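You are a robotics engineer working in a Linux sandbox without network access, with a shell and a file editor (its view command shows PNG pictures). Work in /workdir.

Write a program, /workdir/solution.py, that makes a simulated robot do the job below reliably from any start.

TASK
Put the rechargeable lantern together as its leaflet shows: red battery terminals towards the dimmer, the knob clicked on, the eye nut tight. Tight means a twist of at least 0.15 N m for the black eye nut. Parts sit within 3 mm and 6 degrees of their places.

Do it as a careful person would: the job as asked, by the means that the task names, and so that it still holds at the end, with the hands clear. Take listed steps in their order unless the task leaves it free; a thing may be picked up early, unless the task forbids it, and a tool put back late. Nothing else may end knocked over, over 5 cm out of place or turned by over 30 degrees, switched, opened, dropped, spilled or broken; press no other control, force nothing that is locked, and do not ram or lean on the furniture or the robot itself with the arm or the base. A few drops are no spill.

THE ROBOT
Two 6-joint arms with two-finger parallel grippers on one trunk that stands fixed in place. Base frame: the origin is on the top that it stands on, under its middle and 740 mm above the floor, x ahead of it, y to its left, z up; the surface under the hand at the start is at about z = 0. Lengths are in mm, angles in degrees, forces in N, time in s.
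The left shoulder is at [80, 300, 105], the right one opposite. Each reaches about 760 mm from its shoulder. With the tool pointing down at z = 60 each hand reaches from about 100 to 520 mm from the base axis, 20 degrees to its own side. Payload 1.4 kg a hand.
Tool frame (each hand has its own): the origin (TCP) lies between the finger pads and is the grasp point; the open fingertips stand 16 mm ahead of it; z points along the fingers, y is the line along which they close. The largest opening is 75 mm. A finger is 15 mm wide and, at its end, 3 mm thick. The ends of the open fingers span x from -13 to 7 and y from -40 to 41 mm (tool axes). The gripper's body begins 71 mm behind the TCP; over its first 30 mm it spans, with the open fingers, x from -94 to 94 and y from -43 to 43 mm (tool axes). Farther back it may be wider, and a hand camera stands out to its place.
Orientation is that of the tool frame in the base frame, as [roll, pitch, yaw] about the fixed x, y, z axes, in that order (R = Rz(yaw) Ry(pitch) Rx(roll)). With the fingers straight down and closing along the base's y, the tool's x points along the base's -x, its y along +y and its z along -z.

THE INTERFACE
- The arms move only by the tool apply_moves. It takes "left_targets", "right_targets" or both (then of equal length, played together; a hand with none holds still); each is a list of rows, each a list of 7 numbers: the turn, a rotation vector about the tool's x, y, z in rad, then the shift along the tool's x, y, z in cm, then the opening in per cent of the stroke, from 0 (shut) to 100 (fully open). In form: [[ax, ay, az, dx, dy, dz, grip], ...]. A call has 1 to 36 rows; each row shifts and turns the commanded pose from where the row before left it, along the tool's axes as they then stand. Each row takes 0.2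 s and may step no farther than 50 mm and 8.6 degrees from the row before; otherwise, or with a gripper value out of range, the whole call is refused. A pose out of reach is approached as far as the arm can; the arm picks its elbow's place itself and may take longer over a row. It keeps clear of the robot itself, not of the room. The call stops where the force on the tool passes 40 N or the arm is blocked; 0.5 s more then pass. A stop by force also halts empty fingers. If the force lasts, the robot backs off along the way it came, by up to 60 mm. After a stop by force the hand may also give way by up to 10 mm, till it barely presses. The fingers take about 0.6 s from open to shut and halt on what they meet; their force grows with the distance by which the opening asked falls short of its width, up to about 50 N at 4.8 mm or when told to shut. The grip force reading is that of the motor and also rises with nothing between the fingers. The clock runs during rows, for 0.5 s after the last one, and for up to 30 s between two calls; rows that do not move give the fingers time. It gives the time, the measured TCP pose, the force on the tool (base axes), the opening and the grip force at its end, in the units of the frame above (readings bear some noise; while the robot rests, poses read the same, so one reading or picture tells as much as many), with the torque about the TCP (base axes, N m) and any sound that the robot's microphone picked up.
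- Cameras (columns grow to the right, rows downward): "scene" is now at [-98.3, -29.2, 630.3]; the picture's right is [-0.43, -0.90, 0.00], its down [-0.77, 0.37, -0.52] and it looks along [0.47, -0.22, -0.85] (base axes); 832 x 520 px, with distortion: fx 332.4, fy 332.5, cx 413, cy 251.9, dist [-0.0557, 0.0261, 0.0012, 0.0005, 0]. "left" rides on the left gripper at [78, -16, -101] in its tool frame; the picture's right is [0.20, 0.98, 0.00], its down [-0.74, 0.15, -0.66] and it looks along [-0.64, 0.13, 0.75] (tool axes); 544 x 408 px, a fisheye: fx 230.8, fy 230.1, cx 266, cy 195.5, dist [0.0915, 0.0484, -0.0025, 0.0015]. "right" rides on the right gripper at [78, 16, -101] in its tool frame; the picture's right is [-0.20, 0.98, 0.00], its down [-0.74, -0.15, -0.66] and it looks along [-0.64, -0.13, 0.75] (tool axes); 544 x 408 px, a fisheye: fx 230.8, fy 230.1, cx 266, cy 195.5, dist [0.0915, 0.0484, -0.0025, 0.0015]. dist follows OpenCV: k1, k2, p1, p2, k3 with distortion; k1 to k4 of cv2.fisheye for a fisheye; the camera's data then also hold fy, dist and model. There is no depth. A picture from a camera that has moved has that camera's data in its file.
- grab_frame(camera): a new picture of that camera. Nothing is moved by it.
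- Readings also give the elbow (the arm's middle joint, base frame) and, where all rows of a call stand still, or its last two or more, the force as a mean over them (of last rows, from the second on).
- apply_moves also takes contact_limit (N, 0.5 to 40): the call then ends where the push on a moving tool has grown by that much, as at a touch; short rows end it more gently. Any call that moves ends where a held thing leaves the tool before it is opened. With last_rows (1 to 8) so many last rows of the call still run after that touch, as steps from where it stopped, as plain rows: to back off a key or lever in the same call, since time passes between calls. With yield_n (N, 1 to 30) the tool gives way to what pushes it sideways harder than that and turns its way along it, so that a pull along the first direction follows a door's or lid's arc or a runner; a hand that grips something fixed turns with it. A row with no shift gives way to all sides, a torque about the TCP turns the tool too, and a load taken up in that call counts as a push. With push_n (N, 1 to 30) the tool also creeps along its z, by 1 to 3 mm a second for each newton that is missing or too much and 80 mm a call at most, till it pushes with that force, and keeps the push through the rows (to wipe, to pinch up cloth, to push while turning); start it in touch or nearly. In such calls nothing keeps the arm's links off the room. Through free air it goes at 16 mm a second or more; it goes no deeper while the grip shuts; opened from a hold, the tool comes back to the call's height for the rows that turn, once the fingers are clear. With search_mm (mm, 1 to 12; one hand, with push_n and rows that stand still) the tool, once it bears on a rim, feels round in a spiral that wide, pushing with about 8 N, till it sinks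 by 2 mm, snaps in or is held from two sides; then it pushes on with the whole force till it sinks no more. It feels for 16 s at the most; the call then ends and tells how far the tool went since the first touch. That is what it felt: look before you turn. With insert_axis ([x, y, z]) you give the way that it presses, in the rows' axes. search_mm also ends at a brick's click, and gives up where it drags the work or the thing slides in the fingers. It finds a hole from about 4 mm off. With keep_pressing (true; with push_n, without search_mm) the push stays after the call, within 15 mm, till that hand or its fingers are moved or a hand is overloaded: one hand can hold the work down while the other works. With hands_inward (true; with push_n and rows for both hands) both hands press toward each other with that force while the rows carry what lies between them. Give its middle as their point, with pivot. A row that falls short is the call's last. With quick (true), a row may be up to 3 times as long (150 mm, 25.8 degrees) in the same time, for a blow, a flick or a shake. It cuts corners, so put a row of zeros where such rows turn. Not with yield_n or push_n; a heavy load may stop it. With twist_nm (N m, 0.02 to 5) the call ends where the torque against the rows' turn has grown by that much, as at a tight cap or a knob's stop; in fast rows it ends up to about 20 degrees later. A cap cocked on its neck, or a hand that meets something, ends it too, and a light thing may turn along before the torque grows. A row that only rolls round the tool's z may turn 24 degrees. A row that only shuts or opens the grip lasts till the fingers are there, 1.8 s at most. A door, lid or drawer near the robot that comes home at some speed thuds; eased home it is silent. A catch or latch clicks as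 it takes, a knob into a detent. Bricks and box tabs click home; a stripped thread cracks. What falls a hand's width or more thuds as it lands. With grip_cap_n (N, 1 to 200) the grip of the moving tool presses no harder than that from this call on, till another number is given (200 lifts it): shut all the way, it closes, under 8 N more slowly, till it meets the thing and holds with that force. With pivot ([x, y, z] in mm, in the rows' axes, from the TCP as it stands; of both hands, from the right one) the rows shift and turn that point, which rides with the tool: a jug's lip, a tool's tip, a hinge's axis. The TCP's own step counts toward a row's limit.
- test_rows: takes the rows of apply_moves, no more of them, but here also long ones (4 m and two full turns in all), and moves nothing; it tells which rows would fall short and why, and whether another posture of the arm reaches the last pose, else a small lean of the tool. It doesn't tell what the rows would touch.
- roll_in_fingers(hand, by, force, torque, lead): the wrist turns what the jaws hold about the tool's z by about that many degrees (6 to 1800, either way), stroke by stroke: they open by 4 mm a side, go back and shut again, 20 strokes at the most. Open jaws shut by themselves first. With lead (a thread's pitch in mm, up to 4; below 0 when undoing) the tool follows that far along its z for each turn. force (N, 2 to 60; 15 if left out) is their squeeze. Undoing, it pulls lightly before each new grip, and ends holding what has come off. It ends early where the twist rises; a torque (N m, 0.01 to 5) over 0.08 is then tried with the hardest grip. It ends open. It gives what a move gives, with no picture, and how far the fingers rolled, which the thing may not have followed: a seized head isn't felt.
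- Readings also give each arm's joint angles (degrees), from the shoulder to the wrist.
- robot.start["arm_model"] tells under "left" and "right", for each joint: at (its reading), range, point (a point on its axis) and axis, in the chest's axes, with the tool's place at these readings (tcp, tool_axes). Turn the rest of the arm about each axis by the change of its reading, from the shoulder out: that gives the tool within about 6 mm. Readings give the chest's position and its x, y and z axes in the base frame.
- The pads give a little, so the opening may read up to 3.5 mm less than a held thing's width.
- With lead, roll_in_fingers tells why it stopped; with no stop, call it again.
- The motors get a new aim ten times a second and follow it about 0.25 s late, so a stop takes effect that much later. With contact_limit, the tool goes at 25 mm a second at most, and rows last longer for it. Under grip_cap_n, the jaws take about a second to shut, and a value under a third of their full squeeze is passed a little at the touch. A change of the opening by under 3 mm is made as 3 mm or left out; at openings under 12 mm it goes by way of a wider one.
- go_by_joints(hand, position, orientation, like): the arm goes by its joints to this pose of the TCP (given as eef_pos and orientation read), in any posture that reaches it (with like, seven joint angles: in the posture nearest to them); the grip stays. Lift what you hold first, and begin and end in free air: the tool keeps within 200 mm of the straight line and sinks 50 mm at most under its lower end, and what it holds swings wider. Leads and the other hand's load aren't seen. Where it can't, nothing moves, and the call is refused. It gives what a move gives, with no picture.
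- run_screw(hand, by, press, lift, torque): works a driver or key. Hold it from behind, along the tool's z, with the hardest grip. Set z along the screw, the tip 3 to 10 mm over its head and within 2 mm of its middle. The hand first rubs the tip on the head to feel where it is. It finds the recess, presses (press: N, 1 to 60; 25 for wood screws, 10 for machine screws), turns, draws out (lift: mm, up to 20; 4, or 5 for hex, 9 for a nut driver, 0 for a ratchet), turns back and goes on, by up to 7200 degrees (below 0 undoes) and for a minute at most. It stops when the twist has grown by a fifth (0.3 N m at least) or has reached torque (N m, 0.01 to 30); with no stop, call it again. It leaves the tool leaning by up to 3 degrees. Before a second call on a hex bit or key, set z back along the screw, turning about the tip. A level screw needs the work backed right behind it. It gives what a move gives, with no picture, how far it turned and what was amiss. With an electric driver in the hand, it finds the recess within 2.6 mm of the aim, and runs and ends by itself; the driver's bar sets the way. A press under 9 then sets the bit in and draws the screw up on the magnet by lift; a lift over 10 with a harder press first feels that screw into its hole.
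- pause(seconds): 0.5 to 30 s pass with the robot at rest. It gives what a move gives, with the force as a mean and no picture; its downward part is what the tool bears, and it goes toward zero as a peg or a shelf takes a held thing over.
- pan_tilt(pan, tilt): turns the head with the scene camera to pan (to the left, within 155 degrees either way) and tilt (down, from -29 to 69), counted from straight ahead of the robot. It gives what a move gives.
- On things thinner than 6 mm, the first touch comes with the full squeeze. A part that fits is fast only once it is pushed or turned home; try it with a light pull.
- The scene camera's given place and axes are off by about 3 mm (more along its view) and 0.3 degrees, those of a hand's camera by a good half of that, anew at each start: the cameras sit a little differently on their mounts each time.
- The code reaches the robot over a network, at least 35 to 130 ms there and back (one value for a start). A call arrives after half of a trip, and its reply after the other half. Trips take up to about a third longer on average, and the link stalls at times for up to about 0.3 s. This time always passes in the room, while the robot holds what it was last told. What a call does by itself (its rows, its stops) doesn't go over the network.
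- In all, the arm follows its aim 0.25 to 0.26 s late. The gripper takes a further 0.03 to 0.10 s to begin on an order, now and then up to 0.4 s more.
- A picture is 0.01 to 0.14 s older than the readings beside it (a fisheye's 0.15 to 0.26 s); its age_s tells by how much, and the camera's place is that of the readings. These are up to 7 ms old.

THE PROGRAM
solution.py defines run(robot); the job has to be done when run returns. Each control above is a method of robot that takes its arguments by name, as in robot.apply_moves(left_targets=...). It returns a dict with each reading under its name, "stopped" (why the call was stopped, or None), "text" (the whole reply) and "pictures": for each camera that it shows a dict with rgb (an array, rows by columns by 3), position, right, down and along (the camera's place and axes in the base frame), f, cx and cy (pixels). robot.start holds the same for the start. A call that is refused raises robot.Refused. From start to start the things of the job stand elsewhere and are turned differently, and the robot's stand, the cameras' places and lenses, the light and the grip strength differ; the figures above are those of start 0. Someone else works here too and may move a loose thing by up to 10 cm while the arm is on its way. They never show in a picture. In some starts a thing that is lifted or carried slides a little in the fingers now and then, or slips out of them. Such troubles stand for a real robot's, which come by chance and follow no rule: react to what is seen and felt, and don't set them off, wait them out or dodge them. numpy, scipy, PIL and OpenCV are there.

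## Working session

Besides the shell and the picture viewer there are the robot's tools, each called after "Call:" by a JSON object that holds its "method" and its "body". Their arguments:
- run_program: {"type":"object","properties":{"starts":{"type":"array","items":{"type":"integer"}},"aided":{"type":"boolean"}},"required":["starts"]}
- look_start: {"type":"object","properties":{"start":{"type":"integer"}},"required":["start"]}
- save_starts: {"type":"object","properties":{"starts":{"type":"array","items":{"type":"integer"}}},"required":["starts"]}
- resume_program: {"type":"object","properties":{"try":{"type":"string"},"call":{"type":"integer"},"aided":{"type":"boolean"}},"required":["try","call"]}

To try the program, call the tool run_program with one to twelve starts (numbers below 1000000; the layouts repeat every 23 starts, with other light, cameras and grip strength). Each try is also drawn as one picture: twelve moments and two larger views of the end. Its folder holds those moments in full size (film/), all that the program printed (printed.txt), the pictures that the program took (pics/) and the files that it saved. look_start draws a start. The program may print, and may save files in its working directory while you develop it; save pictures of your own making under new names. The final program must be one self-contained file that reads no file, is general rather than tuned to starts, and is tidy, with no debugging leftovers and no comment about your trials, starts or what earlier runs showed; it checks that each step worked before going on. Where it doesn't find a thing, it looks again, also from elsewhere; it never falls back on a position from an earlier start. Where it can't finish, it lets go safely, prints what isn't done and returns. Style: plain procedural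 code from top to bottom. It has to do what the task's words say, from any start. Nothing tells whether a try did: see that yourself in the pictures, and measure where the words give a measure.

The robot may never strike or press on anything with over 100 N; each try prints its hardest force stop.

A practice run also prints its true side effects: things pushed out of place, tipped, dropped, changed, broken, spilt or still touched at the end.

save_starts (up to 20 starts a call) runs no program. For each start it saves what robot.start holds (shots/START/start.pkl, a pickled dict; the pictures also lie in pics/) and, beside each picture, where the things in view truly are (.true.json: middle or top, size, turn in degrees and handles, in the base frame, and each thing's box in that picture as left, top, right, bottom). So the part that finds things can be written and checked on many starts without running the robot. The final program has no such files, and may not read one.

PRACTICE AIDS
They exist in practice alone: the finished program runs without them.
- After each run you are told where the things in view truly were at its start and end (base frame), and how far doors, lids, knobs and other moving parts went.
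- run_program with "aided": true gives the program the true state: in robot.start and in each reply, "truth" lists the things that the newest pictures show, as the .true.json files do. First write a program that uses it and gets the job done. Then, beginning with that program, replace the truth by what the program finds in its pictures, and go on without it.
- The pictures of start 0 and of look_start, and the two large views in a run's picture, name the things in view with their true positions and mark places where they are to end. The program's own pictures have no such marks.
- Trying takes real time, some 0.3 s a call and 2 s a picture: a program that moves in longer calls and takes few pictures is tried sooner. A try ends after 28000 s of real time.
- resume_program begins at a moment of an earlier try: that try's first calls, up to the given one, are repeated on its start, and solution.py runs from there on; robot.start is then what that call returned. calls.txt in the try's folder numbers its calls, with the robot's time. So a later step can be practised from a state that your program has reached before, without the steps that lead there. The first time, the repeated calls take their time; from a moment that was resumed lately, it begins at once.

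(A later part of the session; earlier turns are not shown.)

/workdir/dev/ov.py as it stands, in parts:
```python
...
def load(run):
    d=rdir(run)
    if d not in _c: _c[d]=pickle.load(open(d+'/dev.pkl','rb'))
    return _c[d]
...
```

```bash
cd /workdir/dev && SKIP='set_gap|settle|refine.right,base' ./lg 19 | cut -c1-170; cat ../runs/019_start23/printed.txt | tail -5
```

```text
[ 594] refine(right,nut) -> True q0.90 s1 [ 0.34 -0.06 153.95] tilt [0.49 0.25]
[ 594] [('base', [373.0, -158.0, 79.0], -28.0, 0, [0.0, 159.0]), (' nut', [373.0, -158.0, 171.0], -10.0, 0, [155.0, 186.0])]
[ 600] stroke 7 60 pos [ 371.24 -158.76 153.49] rot [-0.06 0.26 0.61] [0.0, -0.09, 0.09] [0.6, 0.4, 10.7]
[ 601] stroke 7 120 pos [ 370.82 -157.96 153.13] rot [0.31 0.4 0.75] [-0.17, 0.07, 0.07] [-0.8, -1.0, 8.3]
[ 605] refine(right,nut) -> True q0.81 s1 [ 0.33 -0.07 153.55] tilt [0.48 0.23]
[ 605] [('base', [374.0, -158.0, 79.0], -28.0, 0, [0.0, 159.0]), (' nut', [374.0, -158.0, 170.0], -130.0, 0, [155.0, 186.0])]
[ 611] stroke 8 60 pos [ 370.77 -159. 154.11] rot [-0.11 -0.13 0.65] [-0.17, -0.04, 0.08] [2.7, 1.5, 11.1]
[ 612] stroke 8 120 pos [ 370.4 -157.82 153.41] rot [-0.06 0.35 0.38] [0.07, -0.13, 0.03] [-3.7, -4.2, 6.7]
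[ 616] refine(right,nut) -> True q0.80 s1 [ 0.32 -0.08 153.1 ] tilt [0.47 0.24]
[ 616] [('base', [374.0, -158.0, 79.0], -28.0, 0, [0.0, 159.0]), (' nut', [374.0, -158.0, 170.0], 109.0, 0, [155.0, 185.0])]
[ 619] stroke 9 60 pos [ 371.98 -158.24 153.91] rot [-0.05 0.24 0.84] [0.01, -0.05, 0.06] [3.2, 0.6, 10.8]
[ 620] stroke 9 120 pos [ 371.19 -158.44 153.13] rot [-0.14 0.7 0.36] [0.05, 0.01, 0.06] [-2.5, -3.2, 7.6]
[ 624] refine(right,nut) -> True q0.74 s0 [ 0.31 -0.08 152.78] tilt [0.47 0.25]
[ 624] [('base', [374.0, -158.0, 79.0], -28.0, 0, [0.0, 159.0]), (' nut', [374.0, -158.0, 170.0], -10.0, 0, [154.0, 185.0])]
[ 626] stroke 10 60 pos [ 371.35 -159.15 153.52] rot [-0.1 0.2 0.86] [-0.08, -0.07, 0.08] [2.3, 0.7, 9.7]
[ 627] stroke 10 120 pos [ 370.69 -158.24 152.95] rot [0.24 0.52 0.58] [-0.13, 0.07, 0.04] [-2.0, -1.0, 7.7]
[ 631] refine(right,nut) -> True q0.84 s1 [ 0.3 -0.08 152.41] tilt [0.44 0.26]
[ 631] [('base', [374.0, -158.0, 79.0], -29.0, 0, [0.0, 159.0]), (' nut', [374.0, -158.0, 169.0], -130.0, 0, [154.0, 185.0])]
[ 642] stroke 11 60 pos [ 371.6 -158.56 153. ] rot [-0.03 0.46 0.56] [-0.15, 0.03, 0.04] [2.7, 1.2, 11.6]
[ 648] stroke 11 120 pos [ 371.05 -158.2 152.36] rot [-0.1 0.42 0.32] [-0.07, 0.05, 0.05] [-2.0, -2.6, 6.7]
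[ 652] refine(right,nut) -> True q0.75 s1 [ 0.3 -0.08 152.03] tilt [0.44 0.26]
[ 652] [('base', [374.0, -158.0, 79.0], -29.0, 0, [0.0, 159.0]), (' nut', [374.0, -158.0, 169.0], 109.0, 0, [154.0, 184.0])]
[ 663] stroke 12 60 pos [ 370.82 -158.84 151.46] rot [0.19 0.72 0.06] [0.06, 0.01, 0.05] [1.8, 0.2, 10.8]
[ 669] stroke 12 120 pos [ 370.59 -157.62 150.94] rot [0.34 1.08 0.64] [0.08, -0.18, 0.05] [-3.7, -2.7, 6.1]
[ 673] refine(right,nut) -> True q0.79 s1 [ 0.29 -0.07 151.66] tilt [0.46 0.27]
[ 673] [('base', [374.0, -158.0, 79.0], -29.0, 0, [0.0, 159.0]), (' nut', [374.0, -158.0, 169.0], -10.0, 0, [153.0, 184.0])]
[ 684] stroke 13 60 pos [ 370.36 -159.56 151.28] rot [0.17 0.63 1.07] [-0.14, -0.13, 0.06] [0.2, 0.2, 8.8]
[ 690] stroke 13 120 pos [ 370.1 -157.29 151.13] rot [0.45 0.72 0.81] [-0.02, -0.01, 0.1] [-2.2, -2.6, 7.4]
[ 694] refine(right,nut) -> True q0.73 s1 [ 0.3 -0.07 151.29] tilt [0.45 0.28]
[ 694] [('base', [374.0, -158.0, 79.0], -29.0, 0, [0.0, 159.0]), (' nut', [374.0, -158.0, 168.0], -130.0, 0, [153.0, 184.0])]
[ 705] stroke 14 60 pos [ 371.99 -158.93 151.73] rot [0.24 0.55 0.78] [-0.12, -0.09, 0.04] [-0.8, 0.5, 10.8]
[ 711] stroke 14 120 pos [ 371.25 -158.49 151.36] rot [0.14 0.98 0.23] [0.05, -0.11, 0.03] [-2.9, -2.2, 7.2]
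[ 715] refine(right,nut) -> True q0.52 s1 [ 0.28 -0.08 150.81] tilt [0.46 0.26]
[ 715] [('base', [374.0, -158.0, 79.0], -29.0, 0, [0.0, 159.0]), (' nut', [374.0, -158.0, 168.0], 109.0, 0, [153.0, 183.0])]
[ 722] stroke 15 60 pos [ 370.84 -159.23 151.06] rot [0.15 0.38 1.07] [-0.03, -0.04, 0.04] [-0.5, -0.7, 9.0]
[ 728] stroke 15 120 pos [ 370.57 -158.22 150.54] rot [0.58 0.74 0.98] [-0.17, 0.06, 0.06] [-2.3, -1.8, 6.8]
[ 732] refine(right,nut) -> True q0.57 s0 [ 0.26 -0.08 150.54] tilt [0.45 0.25]
[ 732] [('base', [374.0, -158.0, 79.0], -29.0, 0, [0.0, 159.0]), (' nut', [374.0, -158.0, 168.0], -10.0, 0, [152.0, 183.0])]
[ 741] stroke 16 60 pos [ 371. -159.3 149.71] rot [0.15 0.57 0.42] [0.0, -0.06, 0.06] [0.3, -1.2, 9.7]
[ 747] stroke 16 120 pos [ 370.75 -158.16 149.41] rot [0.28 0.82 0.79] [0.02, -0.08, 0.07] [-3.2, -1.9, 6.1]
[ 751] refine(right,nut) -> True q0.52 s1 [ 0.25 -0.09 150.1 ] tilt [0.45 0.24]
[ 751] [('base', [374.0, -158.0, 79.0], -29.0, 0, [0.0, 159.0]), (' nut', [374.0, -158.0, 167.0], -130.0, 0, [152.0, 183.0])]
[ 758] stroke 17 20 pos [ 372.09 -159.59 150.77] rot [-0.06 0.36 1.36] [0.02, -0.03, 0.24] [2.6, -0.4, 10.9]
[ 759] [('base', [374.0, -158.0, 79.0], -29.0, 0, [0.0, 159.0]), (' nut', [374.0, -158.0, 167.0], -148.0, 0, [152.0, 183.0])]
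[ 760] stroke 17 23 pos [ 372. -159.67 150.8 ] rot [0.06 0.22 1.13] [0.01, -0.02, 0.21] [1.8, -0.5, 10.4]
[ 761] [('base', [374.0, -158.0, 79.0], -29.0, 0, [0.0, 159.0]), (' nut', [374.0, -158.0, 167.0], -152.0, 0, [152.0, 183.0])]
[ 762] stroke 17 26 pos [ 371.89 -159.5 150.82] rot [-0.02 0.34 1.46] [-0.03, -0.04, 0.28] [3.0, -0.1, 9.7]
[ 763] [('base', [374.0, -158.0, 79.0], -29.0, 0, [0.0, 159.0]), (' nut', [374.0, -158.0, 167.0], -154.0, 0, [152.0, 183.0])]
[ 764] stroke 17 29 pos [ 371.82 -159.74 150.95] rot [-0.07 0.32 1.53] [0.05, 0.07, 0.29] [3.2, -0.4, 11.4]
[ 765] [('base', [374.0, -158.0, 79.0], -30.0, 0, [0.0, 159.0]), (' nut', [374.0, -158.0, 167.0], -157.0, 0, [152.0, 183.0])]
[ 766] stroke 17 32 pos [ 371.71 -159.64 150.9 ] rot [-0.02 0.11 1.57] [0.1, 0.08, 0.34] [3.6, 0.0, 11.1]
[ 767] [('base', [374.0, -158.0, 79.0], -30.0, 0, [0.0, 159.0]), (' nut', [374.0, -158.0, 167.0], -160.0, 0, [152.0, 183.0])]
[ 768] stroke 17 35 pos [ 371.72 -159.7 150.82] rot [-0.15 0.31 2. ] [-0.02, -0.09, 0.32] [1.1, 0.0, 9.1]
[ 769] [('base', [374.0, -158.0, 79.0], -30.0, 0, [0.0, 159.0]), (' nut', [374.0, -158.0, 167.0], -162.0, 0, [152.0, 183.0])]
[ 770] stroke 17 38 pos [ 371.82 -159.83 150.85] rot [-0.4 0.53 2.08] [-0.03, -0.06, 0.36] [1.6, -0.6, 10.1]
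[ 771] [('base', [374.0, -158.0, 79.0], -30.0, 0, [0.0, 159.0]), (' nut', [374.0, -158.0, 167.0], -165.0, 0, [152.0, 183.0])]
[ 772] stroke 17 41 pos [ 371.8 -159.73 150.8 ] rot [-0.29 0.26 2.02] [0.02, -0.01, 0.38] [2.6, 0.4, 9.6]
[ 773] [('base', [374.0, -158.0, 79.0], -30.0, 0, [0.0, 159.0]), (' nut', [374.0, -158.0, 167.0], -168.0, 0, [152.0, 183.0])]
[ 774] stroke 17 44 pos [ 371.86 -159.79 150.75] rot [-0.4 0.23 2.47] [-0.04, -0.06, 0.36] [2.3, -0.6, 9.7]
[ 775] [('base', [374.0, -158.0, 79.0], -30.0, 0, [0.0, 159.0]), (' nut', [374.0, -158.0, 167.0], -170.0, 0, [152.0, 183.0])]
[ 776] stroke 17 47 pos [ 371.71 -160.27 150.57] rot [-0.39 0.51 2.04] [-0.03, -0.05, 0.36] [1.7, 0.4, 7.5]
[ 777] [('base', [374.0, -158.0, 79.0], -30.0, 0, [0.0, 159.0]), (' nut', [374.0, -158.0, 167.0], -171.0, 0, [152.0, 183.0])]
[ 778] stroke 17 50 pos [ 371.44 -160.01 150.32] rot [-0.61 0.53 2.15] [0.01, -0.02, 0.39] [2.3, 0.7, 8.9]
[ 779] [('base', [374.0, -158.0, 79.0], -30.0, 0, [0.0, 159.0]), (' nut', [374.0, -158.0, 167.0], -171.0, 0, [152.0, 183.0])]
[ 780] stroke 17 53 pos [ 371.34 -160.07 150.07] rot [-0.61 0.56 2.04] [-0.02, 0.02, 0.33] [3.0, 0.1, 9.3]
[ 781] [('base', [374.0, -158.0, 79.0], -31.0, 0, [0.0, 159.0]), (' nut', [374.0, -158.0, 167.0], -171.0, 0, [152.0, 183.0])]
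[ 782] stroke 17 56 pos [ 371.11 -159.8 149.82] rot [-0.73 0.65 1.79] [0.05, -0.07, 0.31] [0.4, -0.1, 7.1]
[ 783] [('base', [374.0, -158.0, 79.0], -31.0, 0, [0.0, 159.0]), (' nut', [374.0, -158.0, 167.0], -171.0, 0, [152.0, 183.0])]
[ 784] stroke 17 59 pos [ 371.13 -160.36 149.65] rot [-0.67 0.82 1.53] [-0.09, -0.04, 0.28] [0.3, 0.1, 8.4]
[ 785] [('base', [374.0, -158.0, 79.0], -31.0, 0, [0.0, 159.0]), (' nut', [374.0, -158.0, 167.0], -172.0, 0, [152.0, 183.0])]
[ 786] stroke 17 62 pos [ 370.26 -159.72 149.39] rot [-0.68 0.96 1.63] [0.0, 0.02, 0.29] [-1.4, -0.2, 6.7]
[ 787] [('base', [374.0, -158.0, 79.0], -31.0, 0, [0.0, 159.0]), (' nut', [374.0, -158.0, 167.0], -172.0, 0, [152.0, 183.0])]
[ 791] [('base', [374.0, -158.0, 79.0], -31.0, 0, [0.0, 159.0]), (' nut', [374.0, -158.0, 167.0], -172.0, 0, [152.0, 183.0])]
placed 10 cpu 4 real 1604
```

```bash
cd /workdir/dev && SKIP='glide|sink|set_gap|travel' ./lg 17 350 440 | cut -c1-170 | grep -v "sight(right,[a-z]*) -> True" | head -70; GAIN=1.2 python3 ov.py 17 - 0 1 434 435
```

```text
[ 350] look(right,column)
[ 351] -> True 
[ 351] -> True errors [ 0.79 0.03 0.25 -0.03 1.51 -3.09] [-0.22 -0.71 -1.72 0.2 -0.12 -0.04]
[ 351] plan_part(column,10)
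[ 351] -> (right,(0,7,5),None) tilt -25
[ 351] park(left)
[ 351] pick(right,column,(0,7,5))
[ 353] look(right,column)
[ 354] sight(right,column) -> False m0.52 q0.45 s7 <266.9,-494.6,0.0,0>
[ 354] sight(right,column){'far': True} -> True m0.50 q0.66 s7 <268.2,-493.7,0.0,2>
[ 354] -> True 
[ 358] settle(right,<269.7,-491.8,84.7,52>,1.5) err [-0.95 1.18 -0.97] [ 0.27 0.15 -0.15]
[ 358] look(right,column)
[ 359] -> True 
[ 361] settle(right,<269.3,-490.8,59.7,51>,0.7) err [ 0.12 -0.33 0.06] [-0. 0.02 -0.08]
[ 362] refine(right,column,6) -> True q0.74 s2 <267.9,-493.3,0.0,1>
[ 365] check_hold(right,column) -> True q0.75 s1 d[ 0.21 0.59 -0.12 -0.33 0.1 0.03] held [22.84 -0.1 53.78] mid [ 265.98 -490.82 83.15] yaw 1 tilt 0.7 TRUE [264.0, -489.0
[ 365] -> True 
[ 365] seat(right,column)
[ 365] approach_seat(right,column)
[ 368] check_hold(right,column) -> True q0.73 s2 d[-0.06 0.13 0.02 -0.35 0.49 0.04] held [22.89 -0.23 53.74] mid [ 369.57 -159.59 197.33] yaw 173 tilt 1.0 TRUE [371.0, -1
[ 368] look(right,base)
[ 369] -> True 
[ 369] -> 200 
[ 371] settle(right,<370.6,-158.0,221.0,-136>,1.5,[23, 0, 54]) err [-0.42 0.18 0.39] [-0.39 -0.12 0.14]
[ 372] refine(right,column) -> True q0.75 s1 d[ 0.04 -0. 0.09 -0.2 0.35 0.01] [23.2 0.73 55.29]
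[ 372] refine(right,base) -> True q0.86 s4 <371.5,-157.5,0.1,-27>
[ 376] settle(right,<371.1,-158.0,220.0,-137>,0.8,[23, 0, 54]) err [ 0.59 0.77 -0.13] [-0.03 0.12 -0.15]
[ 376] feel_in(right,column,<371.1,-158.0,117.5,-137>,99.5,False)
[ 380] -> <371.1,-158.0,117.5,-137> 
[ 392] -> (<371.1,-158.0,117.5,-137>,200) 
[ 392] release(right,column,base,<0.0,0.0,59.0,-160>,104.5)
[ 395] look(right,base)
[ 396] -> True 
[ 397] refine(right,column) -> True q0.87 s7 [ 0.46 -0.63 59.14] tilt [-0.23 -0.63]
[ 397] TRUTH [('tern base', [373.0, -157.0, 79.0], -28.0, 0, [0.0, 159.0]), ('mp column', [373.0, -158.0, 91.0], 49.0, 0, [59.0, 123.0])]
[ 397] install(globe)
[ 397] park(left)
[ 397] examine(right,globe)
[ 398] look(right,globe)
[ 399] -> True 
[ 399] -> True errors [ 0.81 0.03 0.22 -0. 1.49 -3.11] [-0.22 -0.66 -1.6 0.23 -0.1 -0.04]
[ 399] plan_part(globe,10)
[ 399] -> (right,(0,4,14),None) tilt -40
[ 399] park(left)
[ 399] pick(right,globe,(0,4,14))
[ 401] look(right,globe)
[ 402] -> True 
[ 404] settle(right,<616.4,-409.3,106.1,140>,1.5) err [ 0.89 0.15 -0.72] [ 0.18 -0.02 -0.44]
[ 404] look(right,globe)
[ 405] -> True 
[ 409] settle(right,<616.6,-409.3,81.1,140>,0.7) err [-0.19 0.73 -0.91] [-0.02 -0.12 -0.25]
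[ 410] refine(right,globe,6) -> True q0.61 s2 <620.1,-412.3,-0.0,-1>
[ 413] check_hold(right,globe) -> True q0.64 s3 d[-1.2 0.39 0.04 -0.34 -0.21 -0.22] held [50.89 -0.12 66.49] mid [ 617.47 -410.81 98.76] yaw -1 tilt 0.5 TRUE [616.0, -412
[ 413] -> True 
[ 413] seat(right,globe)
[ 413] approach_seat(right,globe)
[ 415] check_hold(right,globe) -> True q0.57 s1 d[-0.22 0.19 0.16 -0.15 -0.09 -0.09] held [51.01 -0.12 66.17] mid [368.29 -58.79 203.03] yaw 23 tilt 0.4 TRUE [371.0, -58.
[ 415] look(right,base)
[ 416] -> True 
[ 417] -> 50 
[ 421] settle(right,<368.0,-157.1,144.6,164>,1.5,[51, 0, 66]) err [1.02 1.27 2.22] [-0.42 -0.23 0.23]
[ 422] refine(right,globe) -> True q0.53 s1 d[-0.17 0.12 0.06 -0.02 0.1 -0.02] [51.5 0.82 67.51]
[ 422] refine(right,base) -> True q0.92 s3 <370.5,-157.9,0.1,-26>
[ 425] settle(right,<368.2,-157.4,143.6,164>,0.8,[51, 0, 66]) err [-0.45 -0.35 -0.27] [-0.07 -0.01 -0.05]
[ 425] feel_in(right,globe,<368.2,-157.4,130.6,164>,10,False)
[ 429] -> <368.2,-157.4,130.6,164> 
[ 430] -> (<368.2,-157.4,130.6,164>,50) 
[ 430] release(right,globe,base,<0.0,0.0,47.0,50>,116.5)
[ 433] look(right,base)
```

View /workdir/tmp/o.png

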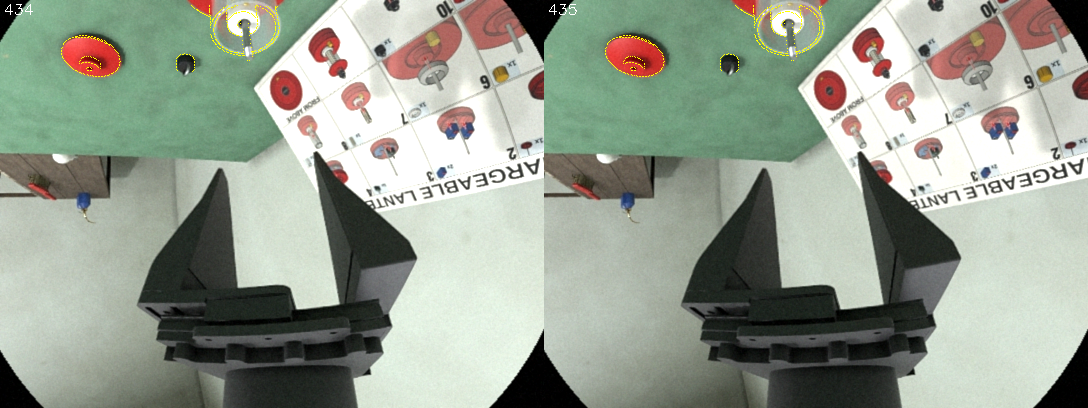

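```bash
cd /workdir/dev && python3 - <<'E'
from ov import *
d=load(16)
for c in d['calls']:
    if 'snap' in c[3].get('text',''): print(c[0], {k:v for k,v in c[3].items() if k not in('truth','text','state')}); break
E
cat t3.py; cat t2.py
```

```text
304 {'stopped': None, 'time': 473.4, 'left_eef_pos': [16.5, 547.1, 300.6], 'left_orientation': [179.7, 35.6, -79.7], 'left_ft_force': [-0.2, 0.5, 1.0], 'left_torque': [0.01, 0.04, 0.03], 'left_finger_gap': 75.0, 'left_grasp_force': 0.1, 'left_joint angles': [-99.6, -14.7, 0.0, 78.7, 80.4, 90.7, 0.5], 'left_elbow': [68.0, 254.2, 359.8], 'right_eef_pos': [357.8, -198.5, 67.1], 'right_orientation': [-178.9, -10.7, 78.7], 'right_ft_force': [-0.6, 0.4, 15.4], 'right_torque': [-0.08, 0.02, -0.02], 'right_finger_gap': 15.8, 'right_grasp_force': 28.3, 'right_joint angles': [5.6, 5.0, 0.0, 115.2, 57.6, 79.5, 107.0], 'right_elbow': [103.0, -296.1, 368.0], "right joints allow a turn about the tool's z of": [10.0, -240.0], 'chest position': [0.0, -0.1, 105.1], 'chest axes': [[1.0, 0.0, 0.0002], [0.0, 1.0, -0.0001], [-0.0002, 0.0001, 1.0]], 'head pan, tilt': [49.9, 56.0], 'heard': 'snap'}
from util import *
fake_init(pickle.load(open('/workdir/shots/0/start.pkl','rb')));room.update(fixed=[],clutter=[])
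for r in (240,280,320,360,400,440):
    base=shift(60+r,-300);t0=time.time();out=[]
    for n in ('deck','reflector','column','globe','hood','nut'):
        R=seat_ratings('right',n,base);v,i=best_grip(R);ok=np.isfinite(R).any((0,2))
        out.append(f"{n} {v:.0f} t{TILTS[i[1]]}"+(f" y{YAWS[np.isfinite(R).any((0,1))].tolist()}" if n=='deck' else '')+(f'[{TILTS[ok].min()},{TILTS[ok].max()}]' if ok.any() else ''))
    print(r,*out,round(time.time()-t0,1))
for a in range(0,360,30):
    base=shift(380,-300)@turn(Z,a);out=[];t0=time.time()
    for n in ('first battery','second battery','dimmer','knob'):
        R=seat_ratings('right',n,base)
        out.append(n[:6]+' '+' '.join(f'{best_grip(r)[0]:.0f}/t{TILTS[best_grip(r)[1][0]]}' for r in R))
    print(a,' | '.join(out),round(time.time()-t0,1))
from util import *
import sys
ims=[]
for s in map(int,sys.argv[1:]):
    E=pickle.load(open(f'/workdir/runs/010_start{s}/sweep.pkl','rb'));fake_init(E[0]['read']);t0=time.time()
    V=[scene_view(e['pic']) for e in (E[2],E[1],E[3])];t1=time.time();find_room(V);t2=time.time()
    tr=layout(s);print(s,heading(room["table"]).round(),[(untwist(inv(p)@q)[[0,1,5]].round()) for k,p in tr if k=="leaflet" for q in room["leaflets"]],"rough",[(k,[round(float(roughness(v,p)),2) for v in V[:2]]) for k,p in tr if k in("base","deck")])
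    C=[]
    for v in V:
        for p in room['leaflets']: cover(v,moved(p,SHAPES['leaflet'][0].reshape(-1,3)))
        C+=candidates(v,PARTS)
    out=[]
    for kind in SHAPES:
        if kind=='leaflet':continue
        tp=[p for k,p in tr if k==kind];c=[(sc,p) for sc,k,p in C if k==kind]
        good=[max([(round(float(sc),2),int(norm((p-q)[:2,3]))) for sc,p in c if norm((p-q)[:2,3])<15],default=None) for q in tp]
        bad=max([(round(float(sc),2),min(tr,key=lambda t:norm((p-t[1])[:2,3]))[0] if min(norm((p-t[1])[:2,3]) for t in tr)<50 else p[:2,3].astype(int).tolist().__str__()) for sc,p in c if all(norm((p-q)[:2,3])>=15 for q in tp)],default='')
        out.append(f'{kind}{good}{bad}')
    print('  ',' '.join(out).replace("'",""))
    for v in V[:2]:
        im=(v['rgb']*(.55+.45*v['clear'][...,None])).astype(np.uint8)
        for p in room['leaflets']: draw(im,v,SHAPES['leaflet'],p)
        ims.append(im)
montage(ims[:4],2,'/workdir/tmp/a.png')
```

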